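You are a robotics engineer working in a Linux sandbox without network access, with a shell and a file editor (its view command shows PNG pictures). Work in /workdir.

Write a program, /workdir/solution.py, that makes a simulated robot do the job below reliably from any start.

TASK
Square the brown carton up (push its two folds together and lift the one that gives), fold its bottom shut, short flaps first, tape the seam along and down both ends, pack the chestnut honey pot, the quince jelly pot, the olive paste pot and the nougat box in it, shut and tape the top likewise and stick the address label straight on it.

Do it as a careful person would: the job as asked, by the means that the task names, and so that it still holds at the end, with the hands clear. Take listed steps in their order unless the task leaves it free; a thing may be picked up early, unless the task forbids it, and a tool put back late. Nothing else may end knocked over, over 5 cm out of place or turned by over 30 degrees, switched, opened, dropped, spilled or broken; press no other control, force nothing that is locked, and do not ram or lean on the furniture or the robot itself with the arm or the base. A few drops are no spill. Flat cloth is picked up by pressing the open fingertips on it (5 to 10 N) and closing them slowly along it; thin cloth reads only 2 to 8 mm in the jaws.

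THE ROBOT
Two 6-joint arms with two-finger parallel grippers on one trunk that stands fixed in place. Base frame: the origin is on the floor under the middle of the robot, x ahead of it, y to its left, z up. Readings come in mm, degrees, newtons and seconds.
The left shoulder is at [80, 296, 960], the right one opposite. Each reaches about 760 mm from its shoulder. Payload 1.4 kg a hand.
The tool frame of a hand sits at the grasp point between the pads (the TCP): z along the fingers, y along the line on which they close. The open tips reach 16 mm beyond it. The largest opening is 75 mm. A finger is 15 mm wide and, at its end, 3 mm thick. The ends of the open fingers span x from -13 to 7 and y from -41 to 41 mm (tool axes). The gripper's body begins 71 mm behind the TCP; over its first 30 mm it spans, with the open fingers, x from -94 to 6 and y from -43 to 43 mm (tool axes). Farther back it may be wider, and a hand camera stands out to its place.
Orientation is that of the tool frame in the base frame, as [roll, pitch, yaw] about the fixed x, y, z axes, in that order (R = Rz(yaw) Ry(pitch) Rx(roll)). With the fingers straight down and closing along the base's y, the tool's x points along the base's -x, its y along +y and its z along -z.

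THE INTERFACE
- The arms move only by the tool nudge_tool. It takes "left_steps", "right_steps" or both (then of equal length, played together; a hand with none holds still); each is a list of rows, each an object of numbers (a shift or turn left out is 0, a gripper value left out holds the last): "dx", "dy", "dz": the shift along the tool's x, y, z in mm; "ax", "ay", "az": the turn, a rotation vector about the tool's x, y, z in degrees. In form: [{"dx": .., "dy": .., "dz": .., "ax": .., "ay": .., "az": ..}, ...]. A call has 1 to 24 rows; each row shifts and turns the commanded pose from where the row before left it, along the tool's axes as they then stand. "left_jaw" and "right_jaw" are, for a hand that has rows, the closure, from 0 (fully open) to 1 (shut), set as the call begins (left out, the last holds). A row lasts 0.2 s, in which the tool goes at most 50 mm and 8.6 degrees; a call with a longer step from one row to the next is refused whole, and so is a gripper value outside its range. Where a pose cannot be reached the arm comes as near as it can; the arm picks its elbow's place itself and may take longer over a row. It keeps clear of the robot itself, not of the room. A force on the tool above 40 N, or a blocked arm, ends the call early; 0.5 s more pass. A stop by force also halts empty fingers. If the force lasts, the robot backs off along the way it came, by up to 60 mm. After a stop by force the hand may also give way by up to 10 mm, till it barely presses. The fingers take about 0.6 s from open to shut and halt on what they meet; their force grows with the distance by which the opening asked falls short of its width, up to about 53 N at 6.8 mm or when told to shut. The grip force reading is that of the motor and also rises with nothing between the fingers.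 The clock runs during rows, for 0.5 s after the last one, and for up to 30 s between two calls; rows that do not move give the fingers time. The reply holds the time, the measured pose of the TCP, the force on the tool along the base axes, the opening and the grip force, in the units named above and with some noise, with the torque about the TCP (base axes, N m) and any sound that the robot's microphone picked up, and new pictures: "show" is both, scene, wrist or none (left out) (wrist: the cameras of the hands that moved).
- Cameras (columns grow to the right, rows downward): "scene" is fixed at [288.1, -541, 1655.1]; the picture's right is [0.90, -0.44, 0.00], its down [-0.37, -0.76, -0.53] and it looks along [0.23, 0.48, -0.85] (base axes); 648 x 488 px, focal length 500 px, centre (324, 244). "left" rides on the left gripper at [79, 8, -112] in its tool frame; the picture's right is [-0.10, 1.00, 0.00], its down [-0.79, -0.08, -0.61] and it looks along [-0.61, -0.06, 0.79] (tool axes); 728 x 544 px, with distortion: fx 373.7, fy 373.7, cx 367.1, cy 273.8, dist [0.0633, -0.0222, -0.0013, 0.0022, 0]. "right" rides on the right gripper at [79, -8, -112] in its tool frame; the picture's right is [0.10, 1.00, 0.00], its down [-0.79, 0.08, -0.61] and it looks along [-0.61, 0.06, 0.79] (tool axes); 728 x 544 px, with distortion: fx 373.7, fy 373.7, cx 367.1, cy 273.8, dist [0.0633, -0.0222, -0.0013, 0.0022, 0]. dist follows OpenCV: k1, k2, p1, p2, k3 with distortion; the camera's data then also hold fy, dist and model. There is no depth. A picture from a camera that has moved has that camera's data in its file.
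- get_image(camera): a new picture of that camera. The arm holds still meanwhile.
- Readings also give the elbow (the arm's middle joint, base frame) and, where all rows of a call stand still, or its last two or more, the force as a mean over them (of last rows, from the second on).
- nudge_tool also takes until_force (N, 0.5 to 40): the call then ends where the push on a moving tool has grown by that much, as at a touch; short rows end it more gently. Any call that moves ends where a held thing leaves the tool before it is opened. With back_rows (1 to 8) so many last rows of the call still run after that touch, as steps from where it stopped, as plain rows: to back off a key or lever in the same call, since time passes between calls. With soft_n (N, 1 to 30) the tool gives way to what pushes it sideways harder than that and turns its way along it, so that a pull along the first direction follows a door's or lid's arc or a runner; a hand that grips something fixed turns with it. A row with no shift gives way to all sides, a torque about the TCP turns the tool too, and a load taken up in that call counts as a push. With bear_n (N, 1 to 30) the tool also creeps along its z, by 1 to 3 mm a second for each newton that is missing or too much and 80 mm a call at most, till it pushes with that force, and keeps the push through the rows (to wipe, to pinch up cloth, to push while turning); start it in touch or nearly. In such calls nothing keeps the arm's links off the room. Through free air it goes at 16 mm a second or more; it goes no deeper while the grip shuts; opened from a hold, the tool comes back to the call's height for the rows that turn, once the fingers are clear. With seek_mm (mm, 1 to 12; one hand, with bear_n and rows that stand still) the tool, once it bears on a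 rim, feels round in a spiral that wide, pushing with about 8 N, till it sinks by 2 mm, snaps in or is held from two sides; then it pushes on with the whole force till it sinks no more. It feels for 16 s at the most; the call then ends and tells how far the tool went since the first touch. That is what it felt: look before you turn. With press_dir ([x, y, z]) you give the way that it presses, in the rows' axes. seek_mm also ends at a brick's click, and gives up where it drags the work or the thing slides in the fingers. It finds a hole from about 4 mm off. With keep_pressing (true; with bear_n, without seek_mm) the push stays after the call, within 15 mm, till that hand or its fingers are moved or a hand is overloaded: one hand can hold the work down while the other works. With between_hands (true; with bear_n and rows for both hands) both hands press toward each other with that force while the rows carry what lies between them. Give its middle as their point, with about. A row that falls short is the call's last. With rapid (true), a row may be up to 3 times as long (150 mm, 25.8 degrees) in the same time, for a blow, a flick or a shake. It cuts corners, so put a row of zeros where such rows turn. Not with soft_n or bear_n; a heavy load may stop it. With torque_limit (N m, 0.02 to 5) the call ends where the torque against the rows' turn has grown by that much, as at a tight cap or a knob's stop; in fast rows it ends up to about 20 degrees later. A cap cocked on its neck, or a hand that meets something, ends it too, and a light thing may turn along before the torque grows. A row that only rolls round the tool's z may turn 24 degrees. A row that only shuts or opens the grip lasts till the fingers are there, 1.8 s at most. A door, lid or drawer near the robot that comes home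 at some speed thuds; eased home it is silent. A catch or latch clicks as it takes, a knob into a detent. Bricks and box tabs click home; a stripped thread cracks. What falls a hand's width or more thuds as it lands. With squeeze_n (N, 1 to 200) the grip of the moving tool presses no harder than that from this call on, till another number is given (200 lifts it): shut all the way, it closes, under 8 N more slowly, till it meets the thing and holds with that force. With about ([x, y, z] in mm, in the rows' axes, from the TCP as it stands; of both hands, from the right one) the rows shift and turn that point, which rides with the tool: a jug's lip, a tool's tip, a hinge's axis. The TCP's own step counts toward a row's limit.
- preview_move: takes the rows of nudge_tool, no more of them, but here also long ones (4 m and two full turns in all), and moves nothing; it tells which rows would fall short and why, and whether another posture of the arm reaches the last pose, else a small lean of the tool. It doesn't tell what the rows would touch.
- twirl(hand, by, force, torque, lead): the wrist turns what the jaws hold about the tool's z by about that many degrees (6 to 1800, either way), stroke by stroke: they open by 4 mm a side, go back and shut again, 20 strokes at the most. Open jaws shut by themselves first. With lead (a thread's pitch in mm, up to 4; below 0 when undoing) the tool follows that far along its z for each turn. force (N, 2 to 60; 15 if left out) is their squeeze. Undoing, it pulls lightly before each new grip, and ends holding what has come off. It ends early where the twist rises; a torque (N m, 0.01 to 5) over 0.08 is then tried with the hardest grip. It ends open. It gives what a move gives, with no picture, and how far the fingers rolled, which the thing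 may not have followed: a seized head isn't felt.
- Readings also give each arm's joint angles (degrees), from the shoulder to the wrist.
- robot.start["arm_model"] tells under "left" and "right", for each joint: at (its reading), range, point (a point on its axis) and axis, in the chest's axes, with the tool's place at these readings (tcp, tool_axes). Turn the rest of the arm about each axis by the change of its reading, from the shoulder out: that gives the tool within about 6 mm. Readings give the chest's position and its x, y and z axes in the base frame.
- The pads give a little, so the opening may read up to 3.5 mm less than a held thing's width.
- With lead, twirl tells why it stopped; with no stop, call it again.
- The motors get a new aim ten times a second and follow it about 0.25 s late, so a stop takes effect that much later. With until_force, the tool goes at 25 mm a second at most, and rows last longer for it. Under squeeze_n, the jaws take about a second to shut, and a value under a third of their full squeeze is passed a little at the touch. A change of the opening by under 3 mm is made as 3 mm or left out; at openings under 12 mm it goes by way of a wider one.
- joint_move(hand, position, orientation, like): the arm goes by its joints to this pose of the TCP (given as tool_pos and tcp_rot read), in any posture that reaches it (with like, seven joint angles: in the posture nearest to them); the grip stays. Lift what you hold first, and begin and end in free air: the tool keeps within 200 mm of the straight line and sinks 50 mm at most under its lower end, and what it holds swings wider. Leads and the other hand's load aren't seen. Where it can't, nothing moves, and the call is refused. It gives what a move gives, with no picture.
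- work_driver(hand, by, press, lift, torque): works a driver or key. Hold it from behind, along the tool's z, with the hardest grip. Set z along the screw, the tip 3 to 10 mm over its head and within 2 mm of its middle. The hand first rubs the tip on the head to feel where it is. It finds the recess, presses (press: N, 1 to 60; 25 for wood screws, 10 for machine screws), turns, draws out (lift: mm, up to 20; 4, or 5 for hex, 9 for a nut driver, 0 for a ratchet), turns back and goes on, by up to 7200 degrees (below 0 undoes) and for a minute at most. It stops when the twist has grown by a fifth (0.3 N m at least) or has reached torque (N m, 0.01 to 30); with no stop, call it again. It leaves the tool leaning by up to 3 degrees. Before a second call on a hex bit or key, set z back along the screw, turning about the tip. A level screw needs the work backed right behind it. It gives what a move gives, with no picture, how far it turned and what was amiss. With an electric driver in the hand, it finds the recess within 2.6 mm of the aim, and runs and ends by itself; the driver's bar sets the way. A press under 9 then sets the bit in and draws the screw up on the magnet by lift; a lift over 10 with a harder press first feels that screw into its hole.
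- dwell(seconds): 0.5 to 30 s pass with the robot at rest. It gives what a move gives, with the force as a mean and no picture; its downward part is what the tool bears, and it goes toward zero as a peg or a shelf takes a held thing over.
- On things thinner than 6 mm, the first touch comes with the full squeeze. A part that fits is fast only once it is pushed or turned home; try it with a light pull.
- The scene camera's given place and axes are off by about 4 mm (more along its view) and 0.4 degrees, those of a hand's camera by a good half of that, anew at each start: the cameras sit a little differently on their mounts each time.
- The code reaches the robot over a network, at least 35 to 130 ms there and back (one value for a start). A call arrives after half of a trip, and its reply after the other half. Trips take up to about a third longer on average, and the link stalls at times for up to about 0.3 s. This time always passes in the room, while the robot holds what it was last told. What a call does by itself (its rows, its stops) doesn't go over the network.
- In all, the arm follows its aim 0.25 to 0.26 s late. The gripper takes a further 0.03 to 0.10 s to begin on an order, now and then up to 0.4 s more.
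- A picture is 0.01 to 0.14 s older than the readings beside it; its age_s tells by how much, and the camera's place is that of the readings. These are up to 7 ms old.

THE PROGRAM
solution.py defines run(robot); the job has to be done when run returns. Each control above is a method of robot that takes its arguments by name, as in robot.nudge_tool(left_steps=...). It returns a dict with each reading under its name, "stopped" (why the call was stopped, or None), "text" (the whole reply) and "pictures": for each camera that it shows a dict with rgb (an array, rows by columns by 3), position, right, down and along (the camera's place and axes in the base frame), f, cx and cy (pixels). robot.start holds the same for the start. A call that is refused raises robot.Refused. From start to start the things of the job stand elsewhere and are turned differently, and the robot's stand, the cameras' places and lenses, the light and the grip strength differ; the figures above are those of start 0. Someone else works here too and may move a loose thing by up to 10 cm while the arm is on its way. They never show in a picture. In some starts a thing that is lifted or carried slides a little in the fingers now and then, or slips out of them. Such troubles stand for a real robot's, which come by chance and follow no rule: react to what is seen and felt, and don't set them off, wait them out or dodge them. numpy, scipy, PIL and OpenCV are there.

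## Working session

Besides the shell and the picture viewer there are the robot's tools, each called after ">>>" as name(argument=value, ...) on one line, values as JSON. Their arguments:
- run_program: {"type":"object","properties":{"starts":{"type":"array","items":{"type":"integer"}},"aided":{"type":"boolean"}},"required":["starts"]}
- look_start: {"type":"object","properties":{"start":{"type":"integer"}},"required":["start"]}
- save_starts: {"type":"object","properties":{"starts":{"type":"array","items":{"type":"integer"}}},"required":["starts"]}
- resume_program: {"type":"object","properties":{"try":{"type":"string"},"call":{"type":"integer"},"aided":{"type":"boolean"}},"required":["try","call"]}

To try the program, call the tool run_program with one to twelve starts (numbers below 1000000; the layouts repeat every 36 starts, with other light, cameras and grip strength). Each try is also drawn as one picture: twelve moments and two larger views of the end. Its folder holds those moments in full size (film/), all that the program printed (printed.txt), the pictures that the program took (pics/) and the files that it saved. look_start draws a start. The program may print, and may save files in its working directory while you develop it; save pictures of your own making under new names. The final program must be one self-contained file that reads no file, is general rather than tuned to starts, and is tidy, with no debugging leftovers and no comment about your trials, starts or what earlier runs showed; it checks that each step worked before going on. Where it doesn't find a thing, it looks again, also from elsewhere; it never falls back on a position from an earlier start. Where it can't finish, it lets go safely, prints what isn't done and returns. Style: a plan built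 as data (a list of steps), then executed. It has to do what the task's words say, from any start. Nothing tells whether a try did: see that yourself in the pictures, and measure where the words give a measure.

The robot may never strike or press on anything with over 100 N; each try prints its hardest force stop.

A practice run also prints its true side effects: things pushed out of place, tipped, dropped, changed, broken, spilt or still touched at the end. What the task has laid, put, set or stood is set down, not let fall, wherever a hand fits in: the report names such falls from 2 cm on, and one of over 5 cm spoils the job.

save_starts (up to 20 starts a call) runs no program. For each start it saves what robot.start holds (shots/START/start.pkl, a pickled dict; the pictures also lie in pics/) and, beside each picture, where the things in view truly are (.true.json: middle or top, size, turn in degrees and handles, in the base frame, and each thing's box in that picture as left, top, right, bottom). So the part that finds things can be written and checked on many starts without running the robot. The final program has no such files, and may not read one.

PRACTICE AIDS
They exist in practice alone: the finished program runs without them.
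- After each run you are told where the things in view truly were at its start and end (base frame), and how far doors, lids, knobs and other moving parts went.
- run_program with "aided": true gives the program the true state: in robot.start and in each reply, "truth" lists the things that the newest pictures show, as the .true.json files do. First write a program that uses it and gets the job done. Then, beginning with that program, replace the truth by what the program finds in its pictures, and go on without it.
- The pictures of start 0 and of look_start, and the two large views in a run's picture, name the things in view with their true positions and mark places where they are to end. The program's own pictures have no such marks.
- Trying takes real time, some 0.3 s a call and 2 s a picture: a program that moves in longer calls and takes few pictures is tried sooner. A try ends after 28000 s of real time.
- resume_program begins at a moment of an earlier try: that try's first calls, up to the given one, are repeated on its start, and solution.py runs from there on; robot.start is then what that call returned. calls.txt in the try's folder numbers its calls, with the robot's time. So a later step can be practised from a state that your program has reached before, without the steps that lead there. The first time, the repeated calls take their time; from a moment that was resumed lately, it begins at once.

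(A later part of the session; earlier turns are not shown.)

```bash
cd /workdir; cat src/c_rig.py
```

```text
# ---------------------------------------------------------------- the robot

ARM_SPREAD = vec(.7, .7, .7, 2, 2, 2.5, 8, 5, 4, .3, .3, 2.5, 2, 3.5, .25, .25, .25)
SCENE_SPREAD = vec(3, 3, 4, .3, .3, .3)
MAY_TOUCH = np.repeat([24, 24, 14, 8, 3, 3, 0, 0, 0, 0], 2)


class Arm:
    """What is known of one arm. Its errors: joint zeros, shift and tilt of its base, shift and turn of its camera."""

    def __init__(self, hand, start):
        self.hand, self.load = hand, np.zeros((0, 4))
        self.note(start)
        self.aim = self.read
        self.given_mount = inverse(self.read) @ camera_frame(start['pictures'][hand])
        self.calibrate(np.zeros(len(ARM_SPREAD)))

    def unpack(self, errors):
        shoulder = shoulder_axis(self.hand)
        base = pose(shoulder + errors[6:9], turn([errors[9], errors[10] - 0.85, 0])) @ pose(-shoulder)
        return errors[:6], base, nudged(self.given_mount, errors[11:])

    def calibrate(self, errors):
        self.errors = errors
        self.offset, self.base, self.mount = self.unpack(errors)

    def note(self, reply):
        rotation = Rotation.from_euler('xyz', reply[self.hand + '_tcp_rot'], degrees=True).as_matrix()
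        self.read = pose(reply[self.hand + '_tool_pos'], rotation)
        self.width, self.force = reply[self.hand + '_width'], np.array(reply[self.hand + '_wrist_force'])

    def angles(self, read):
        """True joint angles at a tool frame as the robot reads it."""
        q = solve(self.hand, read)[0] + self.offset
        return q + sag(q)

    def reading(self, q):
        return forward(self.hand, q - sag(q - sag(q)) - self.offset)

    def forward(self, q):
        return self.base @ forward(self.hand, q)

    def camera(self, q_read, errors):
        offset, base, mount = self.unpack(errors)
        return base @ forward(self.hand, q_read + offset + sag(q_read + offset)) @ mount

    @property
    def q(self):
        return self.angles(self.read)

    @property
    def q_goal(self):
        return self.angles(self.aim)

    @property
    def tool(self):
        return self.forward(self.q)

    @property
    def goal(self):
        return self.forward(self.q_goal)

    @property
    def lag(self):
        return self.goal[:3, 3] - self.tool[:3, 3]

    def balls(self, q=None, width=None):
        riding = [body_balls(self.hand), self.load, finger_balls(self.width if width is None else width)]
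        middles, radii = arm_balls(self.hand, self.q if q is None else q, np.vstack(riding))
        return place(self.base, middles), radii

    def reach(self, frames):
        """True joint angles for tool frames, and the room that the joints have left."""
        q, room = solve(self.hand, inverse(self.base) @ frames)
        return q, np.minimum(room, np.minimum(q - self.offset - LIMITS[:, 0], LIMITS[:, 1] - q + self.offset).min(-1))


def row_between(a, b):
    step = inverse(a) @ b
    numbers = np.r_[step[:3, 3], turn_of(step[:3, :3])]
    return {key: round(float(n), 4) for key, n in zip(('dx', 'dy', 'dz', 'ax', 'ay', 'az'), numbers)}


class Rig:
    """Moves the arms, takes pictures and keeps the blocks that stand for the things around."""

    def __init__(self, robot):
        self.robot, self.random = robot, np.random.default_rng(0)
        self.arms = {hand: Arm(hand, robot.start) for hand in HANDS}
        self.casts = {name: colour_cast(picture['rgb']) for name, picture in robot.start['pictures'].items()}
        self.scene_error = np.zeros(6)
        self.things = {}

    def __getitem__(self, hand):
        return self.arms[hand]

    # ---- seeing

    def picture(self, camera):
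        view = View(camera, self.robot.get_image(camera=camera)['pictures'][camera], self.casts[camera])
        if camera in HANDS:
            arm = self[camera]
            view.q = solve(camera, view.read @ inverse(arm.given_mount))[0]
            view.hidden |= view.outline(own_hand_parts(arm.width), arm.mount, grow=8)
        view.frame = self.camera_pose(view)
        for hand in HANDS:
            if hand != camera:
                view.hide_balls(*self[hand].balls())
        view.hidden |= view.outline([box.corners() for box in TRUNK[:1]], grow=2) * (view.frame[0, 3] < 400)
        return view

    def camera_pose(self, view, errors=None):
        """A camera's true frame, given the errors of the left arm, the right arm and the scene camera."""
        errors = np.r_[self[LEFT].errors, self[RIGHT].errors, self.scene_error] if errors is None else errors
        if view.q is None:
            return nudged(view.read, errors[-6:])
        return self[view.camera].camera(view.q, errors[:-6].reshape(2, -1)[HANDS.index(view.camera)])

    # ---- keeping clear

    def clearance(self, hand, q, skip=(), width=None, work=None, other=None):
        """Least distance from an arm at q (..., 6) to the things, the table, the trunk and the other arm.

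        work: blocks that the fingertips may touch; then they may touch the table too.
        """
        middles, radii = self[hand].balls(q, width)
        gap = middles[..., 2] - TABLE
        if work is not None:
            for box in work:
                gap = np.minimum(gap, box.distance(middles))
            gap[..., -len(MAY_TOUCH):] += MAY_TOUCH
        for name, boxes in [('trunk', TRUNK), *self.things.items()]:
            if name not in skip:
                for box in boxes:
                    gap = np.minimum(gap, box.distance(middles))
        if 'other' not in skip:
            theirs, their_radii = self[LEFT if hand == RIGHT else RIGHT].balls(other)
            square = ((middles ** 2).sum(-1)[..., None] + (theirs ** 2).sum(-1)[..., None, :]
                      - 2 * middles @ np.swapaxes(theirs, -1, -2))
            gap = np.minimum(gap, (np.sqrt(np.maximum(square, 0)) - their_radii).min(-1) - 8)
        own = norm(middles[..., 10:, None, :] - middles[..., None, :3, :]) - radii[:3]
        base = norm(middles[..., 10:, :] - shoulder_axis(hand) + 20 * Z) - 70
        gap[..., 10:] = np.minimum(gap[..., 10:], np.minimum(own.min(-1), base))
        load = slice(-len(MAY_TOUCH) - len(self[hand].load), -len(MAY_TOUCH))
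        forearm = norm(middles[..., load, None, :] - middles[..., None, 3:10, :]) - radii[3:10]
        gap[..., load] = np.minimum(gap[..., load], forearm.min(-1))
        return (gap - radii).min(-1)

    def choose(self, hand, ways, cost, skip=(), width=None, work=None, margin=15.0, other=None):
        """Of many ways (n, k, 4, 4) to do a thing, the cheapest that the hand can follow in the clear: its index."""
        q, room = self[hand].reach(ways)
        room = room.min(1)
        cost = cost + 3 * np.maximum(14 - room, 0) + 0.5 * np.maximum(np.abs(q[..., 4] - 90).max(1) - 50, 0)
        order = np.argsort(cost)
        order = order[(room[order] > 3) & (np.abs(np.diff(q[order], axis=1)).max((1, 2), initial=0) < 100)][:1500]
        best, least = None, np.inf
        for part in np.array_split(order, len(order) // 30 + 1):
            if not len(part) or cost[part[0]] > least:
                break
            gap = self.clearance(hand, q[part], skip, width, work, other).min(1)
            total = np.where(gap < 0, np.inf, cost[part] + 3 * np.maximum(margin - gap, 0))
            if total.min() < least:
                best, least = part[total.argmin()], total.min()
                self.chosen = vec(room[best], gap[total.argmin()], least)
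        if best is None:
            raise Trouble(f'the {hand} hand has no room at {ways[0, 0, :3, 3].round()}')
        return best

    def joint_line(self, hand, a, b, step, twist):
        """Joint angles along the line from a (left out) to b, so close that each is one row's way."""
        frames = forward(hand, np.linspace(a, b, 9))
        shift = norm(np.diff(frames[:, :3, 3], axis=0)).max()
        angle = norm(turn_of(np.swapaxes(frames[:-1, :3, :3], 1, 2) @ frames[1:, :3, :3])).max()
        return np.linspace(a, b, max(1, int(np.ceil(8 * max(shift / step, angle / twist)))) + 1)[1:]

    def route(self, hand, goal, margin=22.0, skip=(), tries=250):
        """Joint angles of waypoints on a clear way to the goal; None if no way is found."""
        arm = self[hand]
        ends = np.array([arm.q_goal, goal])
        tight = np.minimum(self.clearance(hand, ends, skip) - 2, margin)

        def clear(a, b):
            line = self.joint_line(hand, a, b, 15, 5)
            away = np.abs(line[:, None] - ends).max(-1)
            need = np.minimum(margin, (tight + np.maximum(away - 2, 0) * 0.8).min(-1))
            return (self.clearance(hand, line, skip) >= need).all()

        def shortcut(points):
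            kept = [0]
            while kept[-1] < len(points) - 1:
                kept.append(next(k for k in range(len(points) - 1, kept[-1], -1)
                                 if k == kept[-1] + 1 or clear(points[kept[-1]], points[k])))
            return [points[k] for k in kept[1:]]
        if clear(*ends):
            return [goal]
        trees = [[[end]] for end in ends]
        for attempt in range(tries):
            side = attempt % 2
            branch = trees[side][self.random.integers(len(trees[side])) if attempt > 7 else 0]
            tool = arm.forward(branch[-1])
            back = self.random.uniform(20, 130) * unit(Z * self.random.uniform(0, 2) - tool[:3, 2]
                                                       + self.random.normal(0, 0.6, 3) * (attempt > 1))
            point, room = arm.reach(shifted(tool, back))
            if room < 2 or attempt % 6 > 3:
                point = branch[-1] + self.random.uniform(0, 0.5) * (HOME - branch[-1]) + self.random.normal(0, 9, 6)
                point = np.clip(point, LIMITS[:, 0] + 8, LIMITS[:, 1] - 8)
            if clear(branch[-1], point):
                trees[side].append(branch + [point])
                for far in sorted(trees[1 - side], key=lambda b: norm(b[-1] - point))[:3]:
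                    if clear(point, far[-1]):
                        halves = (trees[0][-1], far) if side == 0 else (far, trees[1][-1])
                        return shortcut(halves[0] + halves[1][::-1])
        return None

    # ---- moving

    def play(self, rows, jaws=None, hold=0, **options):
        """Runs the arms through true joint angles, a row each. Returns why they stopped, or None."""
        aims = {hand: [self[hand].reading(q) for q in line] for hand, line in rows.items()}
        if any(aims.values()):
            aims = self.side_by_side(aims, {hand: self[hand].aim for hand in aims}, 48, 8.5)
        aims = {hand: [self[hand].aim, *frames] for hand, frames in aims.items()}
        aims = {hand: frames + frames[-1:] * hold for hand, frames in aims.items()}
        count = len(next(iter(aims.values()))) - 1
        for first in range(0, count, 24):
            arguments = dict(options)
            for hand, frames in aims.items():
                part = frames[first:first + 25]
                arguments[hand + '_steps'] = [row_between(a, b) for a, b in zip(part, part[1:])]
                if jaws and hand in jaws:
                    arguments[hand + '_jaw'] = float(np.clip(1 - jaws[hand] / 75, 0, 1))
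            reply = self.robot.nudge_tool(**arguments)
            for arm in self.arms.values():
                arm.note(reply)
            self.reply = reply
            for hand, frames in aims.items():
                self[hand].aim = self[hand].read if reply['stopped'] else frames[min(first + 24, count)]
            if reply['stopped']:
                return reply['stopped']
        return None

    def side_by_side(self, ways, starts, step, twist, least=1):
        """For each hand as many tool frames, a row apart, on straight lines through the frames of its way."""
        ways = {hand: [starts[hand]] + list(np.reshape(way, (-1, 4, 4))) for hand, way in ways.items()}
        frames = {hand: [] for hand in ways}
        for k in range(1, len(next(iter(ways.values())))):
            count = max(least * (k == 1), *(len(between(way[k - 1], way[k], step, twist)) for way in ways.values()))
            for hand, way in ways.items():
                change = change_between(way[k - 1], way[k])
                frames[hand] += [nudged(way[k - 1], change * n / count) for n in range(1, count + 1)]
        return {hand: np.array(line) for hand, line in frames.items()}

    def joints(self, hand, frames):
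        q, room = self[hand].reach(frames)
        if room.min() < 0:
            raise Trouble(f'the {hand} hand does not reach {frames[room.argmin()][:3, 3].round()}')
        return q

    def move(self, ways, step=20.0, twist=6.0, **options):
        """Moves hands in straight lines through tool frames, side by side; each hand has as many."""
        frames = self.side_by_side(ways, {hand: self[hand].goal for hand in ways}, step, twist)
        return self.play({hand: self.joints(hand, line) for hand, line in frames.items()}, **options)

    def shift(self, hand, by, **options):
        return self.move({hand: shifted(self[hand].goal, by)}, **options)

    def grip(self, hand, width, hold=3, **options):
        return self.play({hand: []}, jaws={hand: width}, hold=hold, **options)

    def travel(self, hand, target, step=36.0, twist=8.0, margin=22.0, skip=(), **options):
        """Takes a hand to a tool frame or to joint angles, around what is in the way."""
        arm = self[hand]
        goal, room = (target, 0) if np.ndim(target) == 1 else arm.reach(target)
        if room < 0:
            raise Trouble(f'the {hand} hand does not reach {target[:3, 3].round()}')
        for _ in range(3):
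            points = self.route(hand, goal, margin, skip) or self.route(hand, goal, margin / 3, skip, 500)
            if points is None:
                raise Trouble(f'no clear way for the {hand} hand')
            points = [arm.q_goal] + points
            line = np.vstack([self.joint_line(hand, a, b, step, twist) for a, b in zip(points, points[1:])])
            if not self.play({hand: line}, **options):
                return
        raise Trouble(f'the {hand} hand is held up on its way')

    def settle(self, targets, within=1.5, rounds=2):
        """Takes out what is left between where the hands are and where they should be."""
        for _ in range(rounds):
            errors = {hand: change_between(self[hand].tool, target) for hand, target in targets.items()}
            if all(norm(e[:3]) < within and norm(e[3:]) < within / 2 for e in errors.values()):
                break
            limit = vec(8, 8, 8, 2.5, 2.5, 2.5)
            self.move({hand: nudged(self[hand].goal, np.clip(0.8 * e, -limit, limit)) for hand, e in errors.items()})

    def guide(self, hand, point):
        """Begins to lead a point of the tool closely, from where it is now; see glide."""
        arm = self[hand]
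        arm.point, arm.led, arm.bias, arm.slack, arm.push = point, arm.tool, arm.q_goal - arm.q, np.zeros(6), np.zeros(3)

    def glide(self, ways, forces=(), step=5.0, twist=3.0, **options):
        """Leads guided hands through tool frames, while they come to push with forces.

        The soft joints are led ahead by what the force and their friction take; what is still missed
        is learnt for the next stretch. Tells by how much each hand is off in the end.
        """
        forces = {hand: np.asarray(dict(forces).get(hand, 0 * Z), float) for hand in ways}
        rows, missed = {}, {}
        for hand, frames in self.side_by_side(ways, {hand: self[hand].led for hand in ways}, step, twist, 3).items():
            arm, line = self[hand], self.joints(hand, np.concatenate([[self[hand].led], frames]))
            rows[hand] = []
            for share, before, q in zip(np.linspace(0, 1, len(line))[1:], line, line[1:]):
                arm.slack = np.clip(arm.slack + 2 * (q - before), -STICK, STICK)
                push = arm.push + (forces[hand] - arm.push) * share
                rows[hand].append(q + arm.bias + arm.slack + GIVE * (push @ rates(hand, q, arm.point)[:3]))
            arm.led, arm.push = frames[-1], forces[hand]
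        stopped = self.play(rows, **options)
        if stopped:
            raise Trouble(f'a hand is held up: {stopped}')
        for hand, force in forces.items():
            arm, weights = self[hand], vec(1, 1, 1, 3, 3, 3)
            missed[hand] = change_between(arm.tool @ pose(arm.point), arm.led @ pose(arm.point))
            free = missed[hand] - np.r_[force * (force @ missed[hand][:3]) / max(force @ force, 1e-6), 0, 0, 0]
            slopes = rates(hand, arm.q, arm.point) * weights[:, None]
            change = np.linalg.solve(slopes.T @ slopes + 0.5 * np.eye(6), slopes.T @ (free * weights))
            arm.bias = arm.bias + 0.7 * np.clip(change, -2.5, 2.5)
        return missed

    def touch(self, ways, farthest, step=2.5):
        """Moves hands on along directions, in steps, until they no longer follow. Tells which ones touched."""
        went, touched = {hand: [self[hand].tool[:3, 3] @ way] for hand, way in ways.items()}, []
        for _ in range(int(farthest / step) + 1):
            going = [hand for hand in ways if hand not in touched]
            if going and self.move({hand: shifted(self[hand].goal, ways[hand] * step) for hand in going}):
                return list(ways)
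            for hand in going:
                went[hand].append(self[hand].tool[:3, 3] @ ways[hand])
                if len(went[hand]) > 2 and went[hand][-1] - went[hand][-3] < 0.7 * step and self[hand].lag @ ways[hand] > 5:
                    touched.append(hand)
        return touched

    def look(self, hand, target, direction=-Z, distance=350.0, roll=None, pixel=(367, 150), margin=30.0, firm=1.0):
        """A picture of the target from a clear place, as near as can be to the given line of sight."""
        arm, count = self[hand], 2500
        sight = unit(unit(direction) + self.random.normal(0, 1, (count, 3)) * self.random.uniform(0, 0.5, (count, 1)))
        far = distance * self.random.uniform(0.8, 1.3, count)
        own_sight = arm.mount[:3, :3] @ vec((pixel[0] - 367) / 374, (pixel[1] - 274) / 374, 1)
        rotation = axes(sight, self.random.normal(0, 1, (count, 3))) @ axes(own_sight, X).T
        q, room = arm.reach(pose(target - sight * far[:, None] - rotation @ arm.mount[:3, 3], rotation))
        cost = firm * np.degrees(np.arccos(np.clip(sight @ unit(direction), -1, 1))) + 40 * np.abs(np.log(far / distance))
        cost += 0.04 * np.abs(q - arm.q).sum(1) if roll is None else 0.3 * np.abs(q[:, 5] - roll)
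        order = [k for k in np.argsort(cost) if room[k] > 6 and 25 < q[k, 4] < 155][:150]
        free = [k for k, gap in zip(order, self.clearance(hand, q[order])) if gap > margin] if order else []
        for k in free[:4]:
            if self.route(hand, q[k], tries=60) is not None:
                self.travel(hand, q[k], hold=2)
                return self.picture(hand)
        return None

    def tour(self, hand, target, count):
        """Pictures of the target from postures that differ as much as can be."""
        arm, views = self[hand], []
        q = self.random.uniform([-60, -30, 20, -70, 35, -110], [100, 90, 165, 80, 145, 110], (120000, 6))
        camera = arm.forward(q) @ arm.mount
        seen = np.einsum('nij,ni->nj', camera[:, :3, :3], target - camera[:, :3, 3])
        across, down = (seen[:, :2] / np.maximum(seen[:, 2:], 1)).T
        steep = camera[:, 2, 3] - target[2] > 0.6 * norm(seen)
        q = q[steep & (seen[:, 2] > 220) & (norm(seen) < 520) & (np.abs(across) < 0.3) & (np.abs(down + 0.27) < 0.15)]
        q = q[self.clearance(hand, q) > 28]
        picked = list(q[:1])
        while 0 < len(picked) < min(count, len(q)):
            picked.append(q[norm((q[:, None] - picked) * vec(1, 1.3, 1.3, 1, .8, .5)).min(1).argmax()])
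        while picked:
            goal = picked.pop(int(norm(picked - arm.q).argmin()))
            if self.route(hand, goal, tries=60) is not None:
                self.travel(hand, goal, hold=2)
                views.append(self.picture(hand))
        return views

    def park(self, hand, **options):
        self.travel(hand, HOME, **options)


HOME = vec(-25, -15, 110, 72, 90, 0)
```

```bash
cd /workdir; cat src/e_job.py
```

```text
# ---------------------------------------------------------------- the job

def HOOK(*a): pass


class Job:
    def __init__(self, robot):
        self.rig = Rig(robot)
        self.carton = self.gun = None

    def keep(self, carton):
        self.carton = carton
        self.rig.things['carton'] = carton.boxes()

    def survey(self):
        """Finds the flat carton and, from pictures of it, how far the joints are off their readings."""
        rig = self.rig
        rig.things['unknown'] = [block((170, 1000), (-800, 600), (TABLE, TABLE + 85)),
                                 block((640, 1000), (-600, 200), (TABLE, 1050))]
        for hand in HANDS:
            self.synchronise(hand)
        views = [rig.picture(hand) for hand in HANDS]
        for hand in HANDS:
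            rig.park(hand)
        views.append(rig.picture('scene'))
        spot = spot_flat_carton(views)
        for y in (-150, -350, 50):
            if spot is None:
                views += filter(None, [rig.look(RIGHT if y < 0 else LEFT, vec(430, y, TABLE), X * 0.3 - Z, 420)])
                spot = spot_flat_carton(views)
        if spot is None:
            raise Trouble('the flat carton is not to be seen')
        middle = Carton(spot).frame[:3, 3]
        for hand in HANDS:
            views += rig.tour(hand, middle, 8)
            rig.park(hand)
        spread = np.r_[ARM_SPREAD, ARM_SPREAD, SCENE_SPREAD]
        for _ in range(2):
            fit = Fit(flat_shape, spot, (30, 30, 6), views, 48, sway=rig.camera_pose, extra_spread=spread)
            for view in views:
                view.frame = rig.camera_pose(view, fit.extra)
            spot = right_way_round(fit.values, views)
            if norm(spot - fit.values) < 1:
                break
        if fit.quality < 0.5:
            raise Trouble('what was taken for the flat carton does not have its shape')
        for hand, errors in zip(HANDS, fit.extra[:-6].reshape(2, -1)):
            rig[hand].calibrate(errors)
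        rig.scene_error = fit.extra[-6:]
        self.keep(Carton(spot))
        self.views, self.fit = views, fit

    def synchronise(self, hand):
        """Makes the commanded pose known by asking for the pose where the hand is."""
        arm = self.rig[hand]
        angles = Rotation.from_matrix(arm.aim[:3, :3]).as_euler('xyz', degrees=True)
        try:
            arm.note(self.rig.robot.joint_move(hand=hand, position=arm.aim[:3, 3].tolist(), orientation=angles.tolist(),
                                               like=np.insert(solve(hand, arm.aim)[0], 2, 0).tolist()))
        except self.rig.robot.Refused:
            pass

    def screens(self, *skip):
        return [box.corners() for name, boxes in self.rig.things.items() if name not in skip for box in boxes]

    def measure(self, views, guess, shear, flaps):
        """Fits the carton to pictures; shear and flaps tell how far its angles may be off the guess."""
        def carton(values):
            return guess.changed(spot=values[:3], opened=values[3], flaps=values[4:].reshape(2, 4))
        spread = np.r_[12, 12, 4, shear, np.broadcast_to(flaps, (2, 4)).ravel()]
        fit = Fit(lambda values: {'card': carton(values).parts()}, np.r_[guess.spot, guess.opened, guess.flaps.ravel()],
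                  spread, views, 16, self.screens('carton'))
        return fit.quality * (fit.matched > 30), carton(fit.values), fit

    def find_carton(self, hands, shear=1.0, flaps=1.5, reach=110.0):
        """Looks at the carton, from more places if need be, and keeps where it is found."""
        rig, views = self.rig, [self.rig.picture('scene')]
        for attempt in range(4):
            middle = self.carton.frame[:3, 3]
            for hand in hands:
                sight = unit((middle - shoulder_axis(hand)) * (1, 1, 0)) @ spin(2, (0, 45, -45, 0)[attempt])
                views += filter(None, [rig.look(hand, middle, 0.7 * sight - Z, 400 + 40 * attempt, firm=0.5)])
            moves, far = table_moves(middle, reach, 10, range(-20, 21, 5))
            found = []
            for opened in self.carton.opened + np.array([-1, 0, 1] if shear > 4 else [0]) * shear:
                guess = self.carton.changed(opened=opened)
                score = match(views, [('card', guess.rim(), 1)], moves) - far / 4000
                found.append(self.measure(views, guess.moved(moves[score.argmax()]), shear, flaps))
            quality, carton, self.fit = max(found, key=lambda one: one[0])
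            self.views = views
            if quality > 0.7:
                return self.keep(carton)
        raise Trouble('the carton is not to be seen as it should be')

    def pinches(self, states, end, wall, corner=None, count=3000, depth=20.0):
        """Ways for a hand to pinch a flap and go with it, beginning clear of it; and their cost.

        It is taken at its free edge, or at the corner that lies toward a direction.
        """
        random, flaps = self.rig.random, [state.flap(end, wall) for state in states]
        along, slant = random.uniform(-1, 1, count) * (flaps[0].half[0] - depth), random.uniform(-62, 62, count)
        cost = 0.1 * np.abs(slant)
        if corner is not None:
            sign = np.sign(flaps[0].frame[:3, 0] @ corner)
            along, slant = sign * (flaps[0].half[0] - random.uniform(0.7, 1.2, count) * depth), sign * (60 + slant / 2)
        rotation = spin(1, slant) @ DOWN @ spin(2, random.choice([0, 180], count))
        grips = pose(np.outer(along, X) + (FLAP / 2 - depth) * Z, rotation)
        ways = np.array([flap.frame for flap in flaps]) @ grips[:, None]
        ways[:, 0] = ways[:, 0] @ pose(-(depth + 32) * Z)
        return ways, cost

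    def folding(self, end, *stages):
        """The carton at moments on its way through stages of flap angles; the first moment comes twice."""
        states = [self.carton] * 2
        for goals in stages:
            start = states[-1].flaps[end]
            count = int(max(abs(goal - start[wall]) for wall, goal in goals.items()) / 14) + 1
            states += [states[-1].folded(end, {wall: start[wall] + k / count * (goal - start[wall])
                                               for wall, goal in goals.items()}) for k in range(1, count + 1)]
        return states

    def pushes(self, states, end, wall, outs, sideways, toward, width=0.0, count=4000):
        """Ways for a fingertip to follow a flap, beginning clear of it; and their cost.

        The tip slips from outs[0] to outs[1] from the hinge, at a place in the range sideways, counted from
        the flap's middle toward a direction. Of open fingers, the outer one pushes and both end level.
        """
        random, outward = self.rig.random, states[0].outward(wall)
        side = np.cross(Z, outward) * np.sign(np.cross(Z, outward) @ toward)
        angles = np.array([state.flaps[end, wall] for state in states])
        share = (angles - angles[0]) / (angles[-1] - angles[0])
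        points, normals = map(np.array, zip(*[state.on_flap(end, wall, out) for state, out
                                              in zip(states, outs[0] + share * (outs[1] - outs[0]))]))
        points[0] += 12 * normals[0] + 30 * Z
        points[1] += 6 * normals[1]
        points = points + random.uniform(*sideways, (count, 1, 1)) * side
        first = random.uniform(-15, 55, count)
        last = np.zeros(count) if width else random.uniform(-25, 55, count)
        lean = (first[:, None] + np.outer(last - first, share))[..., None]
        slant = random.uniform(-50, 50, (count, 1, 1)) + random.uniform(-25, 25, (count, 1, 1)) * (1 - share[:, None])
        pointing = -(outward * sin(lean) + Z * cos(lean)) * cos(slant) + side * sin(slant)
        if width:
            flip = random.choice([-1, 1], (count, 1, 1))
            rotation = axes(pointing, y=outward * flip)
            points = points - rotation[..., 1] * flip * (width / 2 + TIP_HALF[1])
        else:
            rotation = axes(pointing, random.normal(0, 1, (count, 1, 3)) * (1, 1, 0))
        return touching(points, normals, rotation), 0.2 * np.abs(first - 25) + 0.1 * np.abs(slant[:, -1, 0])

    def pick(self, hand, states, offers, width=0.0, skip=(), other=None):
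        """The best of the ways on offer, while the carton goes through its states."""
        work = in_turn([state.boxes() for state in states])
        self.k = self.rig.choose(hand, *offers, ('carton', *skip), width, work, other=other)
        way = offers[0][self.k]
        print(hand, self.rig.chosen, way[1, :3, 3], way[1, :3, 2] * 100, way[-1, :3, 2] * 100)
        return way

    def follow(self, ways, widths, outcome):
        """Takes hands to the beginnings of their ways and along them together."""
        rig = self.rig
        for hand, way in ways.items():
            rig.travel(hand, way[0], jaws={hand: widths[hand]}, margin=15)
        rig.settle({hand: way[0] for hand, way in ways.items()})
        rig.move({hand: way[1:] for hand, way in ways.items()}, step=7, twist=4)
        rig.settle({hand: way[-1] for hand, way in ways.items()})
        self.keep(outcome)

    def bend(self, states, end, walls, corner=None):
        """Each hand pinches the flap of its wall and takes it through the carton's states; they keep hold."""
        rig, ways, other = self.rig, {}, None
        for hand, wall in walls.items():
            skip = ['other'] * (other is None and len(walls) > 1)
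            ways[hand] = self.pick(hand, states, self.pinches(states, end, wall, corner), 16, skip, other)
            other = rig[hand].reach(ways[hand])[0]
        for hand, way in ways.items():
            self.grasp(hand, way[0], way[1], 32, 30)
        rig.move({hand: way[2:-1] for hand, way in ways.items()}, step=7, twist=3.5, hold=15)
        rig.settle({hand: way[-2] for hand, way in ways.items()})
        rig.move({hand: way[-1] for hand, way in ways.items()}, step=7, twist=3.5)
        self.keep(states[-1])

    def crease(self, end, far, near, leftward):
        """Presses both leaning long flaps right down, from opposite sides, so that they spring back less."""
        rig, states = self.rig, self.folding(end, {far: 89, near: 89})
        top = pose(self.carton.frame[:3, 3] + HINGE[FRONT] * Z, axes(Z, leftward))
        rig.things['right side'] = [block((-300, -30), (-200, 200), (100, 400), top)]
        left = self.pick(LEFT, states, self.pushes(states, end, far, (68, 60), (0, 15), leftward), skip=['other'])
        del rig.things['right side']
        right = self.pick(RIGHT, states, self.pushes(states, end, near, (68, 60), (-15, 0), leftward),
                          other=rig[LEFT].reach(left)[0])
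        self.follow({LEFT: left, RIGHT: right}, {LEFT: 0, RIGHT: 0}, self.carton.folded(end, {far: 48, near: 48}))
        rig.robot.dwell(seconds=8)
        rig.move({LEFT: left[-2::-1], RIGHT: right[-2::-1]}, step=14)

    def hold_shut(self, end, wall):
        """The left hand's open fingers press both long flaps down, near the end with this wall."""
        rig, carton, count = self.rig, self.carton, 600
        along = carton.outward(wall)
        edge = carton.frame[:3, 3] + along * LENGTH / 2 + Z * (HINGE[FRONT] + CARD / 2)
        slant, flip = rig.random.uniform(10, 55, (count, 1, 1)), rig.random.choice([-1, 1], (count, 1, 1))
        rotation = axes(-Z * cos(slant) - along * sin(slant), y=np.cross(Z, along) * flip)
        ways = touching(edge - 28 * along + np.outer([85, 40, 0], Z), Z, rotation)
        shut = carton.changed(flaps=np.where(np.arange(2)[:, None] == end, 90, carton.flaps))
        way = self.pick(LEFT, [carton, shut, shut], (ways, np.abs(slant.ravel() - 35)), 60)
        rig.travel(LEFT, way[0], jaws={LEFT: 75}, margin=15)
        rig.settle({LEFT: way[0]})
        rig.move({LEFT: way[1]}, step=7)
        rig.move({LEFT: way[2]}, step=5, jaws={LEFT: 44}, squeeze_n=30)
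        rig.settle({LEFT: way[2]}, rounds=3)
        self.keep(shut)

    def let_go(self, hand, width=20.0, back=55.0):
        self.rig.grip(hand, width, hold=4)
        self.rig.move({hand: self.rig[hand].goal @ pose(-back * Z)})

    def clasps(self, path, wall, spot, count=3000):
        """Ways for shut fingertips to press on a spot of an end wall and go with the carton; and their cost.

        The hand may turn less than the carton, which then swings on the fingertips by its own weight.
        """
        random, carton = self.rig.random, path[0]
        normal = carton.frame[:3, :3].T @ carton.outward(wall)
        around, slant, lag = random.uniform((0, 25, 0), (360, 66, 0.7), (count, 1, 3)).T[..., None].swapaxes(1, 2)
        rotation = axes((Y * cos(around) + Z * sin(around)) * sin(slant) - normal * cos(slant),
                        random.normal(0, 1, (count, 1, 3)))
        rotation = spin(0, lag[..., 0] * [carton.tipped - state.tipped for state in path]) @ rotation
        grips = touching(normal * (LENGTH / 2 + CARD) + np.r_[0, spot], normal, rotation)
        grips[:, [0, -1]] = shifted(grips[:, [0, -1]], 22 * normal)
        self.lag = lag.ravel()
        return np.array([state.frame for state in path]) @ grips, (0.3 * np.abs(slant - 45) + 40 * lag).ravel()

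    def tip_over(self, goal, spot, leftward):
        """Takes the carton between both hands' fingertips and sets it down a quarter turn on, as the goal shows it."""
        rig, start = self.rig, self.carton
        change = np.r_[goal.spot[:2] - start.spot[:2], wrap(goal.spot[2] - start.spot[2])]
        path = [start] * 2 + [start.changed(spot=start.spot + change * k, lift=14,
                                            tipped=start.tipped + k * (goal.tipped - start.tipped))
                              for k in np.linspace(0, 1, 7)] + [goal] * 2
        walls = {LEFT: start.wall_toward(leftward), RIGHT: start.wall_toward(-leftward)}
        ways = {hand: self.pick(hand, path, self.clasps(path, wall, spot), 0, ['other']) for hand, wall in walls.items()}
        for hand, way in ways.items():
            rig.travel(hand, way[0], jaws={hand: 0}, margin=15)
            rig.guide(hand, TIP)
        for k, force in [(0, 0), (1, 0), (1, 3), *((k, 12) for k in range(1, len(path) - 1)), (-2, 0), (-1, 0)]:
            off = rig.glide({hand: way[k] for hand, way in ways.items()},
                            {hand: -force * path[k].outward(wall) for hand, wall in walls.items()})
            HOOK(self, k, off)
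        self.keep(goal)

    # ---- the goods

    def carry(self, hand, name, targets, cost, descent):
        """Takes a good and stands it at one of the targets, coming down through the given offsets."""
        rig, (body,), count = self.rig, self.rig.things[name], len(targets)
        width, tilt = 2 * body.half[1], rig.random.uniform(-45, 45, count)
        grips = pose((body.half[2] - 14) * Z, DOWN @ spin(1, tilt))
        turns = rig.random.choice([0, 180], count) if name == NOUGAT else rig.random.uniform(0, 360, count)
        starts = body.frame @ pose(rotation=spin(2, turns)) @ grips
        lean = np.minimum(-28 - tilt, 0)
        ends = [shifted(targets @ grips, by) @ pose(rotation=spin(1, lean * ramp(by[2], 70, 190))) for by in descent]
        ways = np.stack([shifted(starts, 70 * Z), starts] + ends, 1)
        k = rig.choose(hand, ways, cost + 0.1 * np.abs(tilt), [name], width + 6)
        way = ways[k]
        print(name, rig.chosen, tilt[k], way[1, :3, 2] * 100, way[-1, :3, 2] * 100)
        print(self.grasp(hand, way[0], way[1], width + 20, 10 if name == NOUGAT else 25))
        rig.move({hand: way[0]}, step=12)
        HOOK(self, 'lifted')
        del rig.things[name]
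        rig[hand].load = type(body)(inverse(grips[k]), 2 * body.half).balls(16)
        rig.travel(hand, way[2], step=28, twist=7, margin=18)
        rig.guide(hand, 0 * Z)
        for frame in way[2:]:
            off = rig.glide({hand: frame}, step=12)
        HOOK(self, 'down', off)
        rig[hand].load, rig.things[name] = np.zeros((0, 4)), [type(body)(targets[k], 2 * body.half)]
        rig.grip(hand, width + 9, hold=4)
        rig.glide({hand: way[-3:1:-1]}, step=16)

    def pack(self, name, leftward):
        random, carton, count = self.rig.random, self.carton, 4000
        along = carton.outward(carton.wall_toward(leftward))
        across, (u, v) = np.cross(along, Z), SLOTS[name]
        spot, slide = carton.frame[:3, 3] + u * along + v * across, along * 16 * (name != NOUGAT)
        yaws = yaw_of(-along) + random.uniform(-1, 1, count) * (6 if name == NOUGAT else 16)
        descent = [(25 - u) * along - v * across + 195 * Z, slide + 100 * Z, slide + 50 * Z, slide + 6 * Z, 0 * Z]
        self.carry(LEFT, name, good_at(name, *spot[:2], 0, TABLE + 6).frame @ pose(rotation=spin(2, yaws)), 0, descent)

    # ---- the tape gun

    def find_gun(self):
        rig, views = self.rig, [self.rig.picture('scene')]
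        for y in (-520, -400, -640, -250):
            gun = spot_gun(views) if self.gun is None else self.gun
            target = vec(450, y, TABLE) if gun is None else place(gun, (-140, 45, 0))
            views += filter(None, [rig.look(RIGHT, target, vec(0.3, (y + 520) / 400, -1), 330)])
            self.gun = spot_gun(views)
            if self.gun is not None and len(views) > 1:
                rig.things['gun'], self.views = gun_boxes(self.gun), views
                return
        raise Trouble('the tape gun is not to be seen')

    def grasp(self, hand, before, frame, width, squeeze):
        """Takes the open fingers to a frame from one before it, and shuts them."""
        rig = self.rig
        rig.travel(hand, before, jaws={hand: width}, margin=15)
        rig.settle({hand: before})
        rig.move({hand: frame}, step=10)
        rig.settle({hand: frame})
        rig.grip(hand, 0, hold=6, squeeze_n=squeeze)
        return rig[hand].width

    def take_gun(self):
        """Takes the gun with the hand's camera toward the roller; turns it first if the wrist can't get round."""
        rig, hold = self.rig, gun_grasp(15)
        for _ in range(3):
            self.find_gun()
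            turns = np.arange(0.0, 91, 5)
            pivot = place(self.gun, (-215, 32, 0))
            room = np.array([rig[RIGHT].reach(turned(self.gun, a * Z, pivot) @ hold)[1] for a in turns])
            if room[0] > 8:
                break
            frame = self.gun @ gun_grasp(0, 0, -215)
            self.grasp(RIGHT, frame @ pose(-50 * Z), frame, 55, 30)
            angle = turns[np.argmax(room > 16)]
            rig.move({RIGHT: turned(frame, angle * Z, pivot)}, twist=4)
            self.gun = turned(self.gun, angle * Z, pivot)
            rig.things['gun'] = gun_boxes(self.gun)
            self.let_go(RIGHT, 55, 70)
        if not 17 < self.grasp(RIGHT, self.gun @ hold @ pose(-50 * Z), self.gun @ hold, 55, 200) < 26:
            raise Trouble('the gun\'s handle is not in the fingers')
        self.gun_in_hand = inverse(hold)
        del rig.things['gun']
        rig.shift(RIGHT, 60 * Z, step=10)
        rig[RIGHT].load = gun_balls(self.gun_in_hand)

    def weigh_up_gun(self):
        """Measures how the gun sits in the fingers."""
        arm, guess = self.rig[RIGHT], self.gun_in_hand
        load, arm.load = arm.load, arm.load[:0]
        views = [self.rig.picture(RIGHT), self.rig.picture('scene')]
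        arm.load = load

        def held(values):
            return nudged(np.eye(4), values) @ guess
        fit = Fit(lambda v: gun_shape(arm.tool @ held(v)), np.zeros(6), (5, 1, 4, 1, 5, 1.5), views, 36)
        self.views, self.fit = views, fit
        if fit.quality > 0.4:
            self.gun_in_hand = held(fit.values)

    def put_gun(self):
        rig, frame = self.rig, self.gun @ inverse(self.gun_in_hand)
        rig.travel(RIGHT, shifted(frame, 50 * Z), step=25, twist=6)
        rig.guide(RIGHT, self.gun_in_hand[:3, 3])
        for height in (25, 8, -2):
            rig.glide({RIGHT: shifted(frame, height * Z)})
        rig[RIGHT].load = np.zeros((0, 4))
        rig.things['gun'] = gun_boxes(self.gun)
        rig.move({RIGHT: frame}, jaws={RIGHT: 55}, hold=3)
        rig.move({RIGHT: frame @ pose(-70 * Z)})
```

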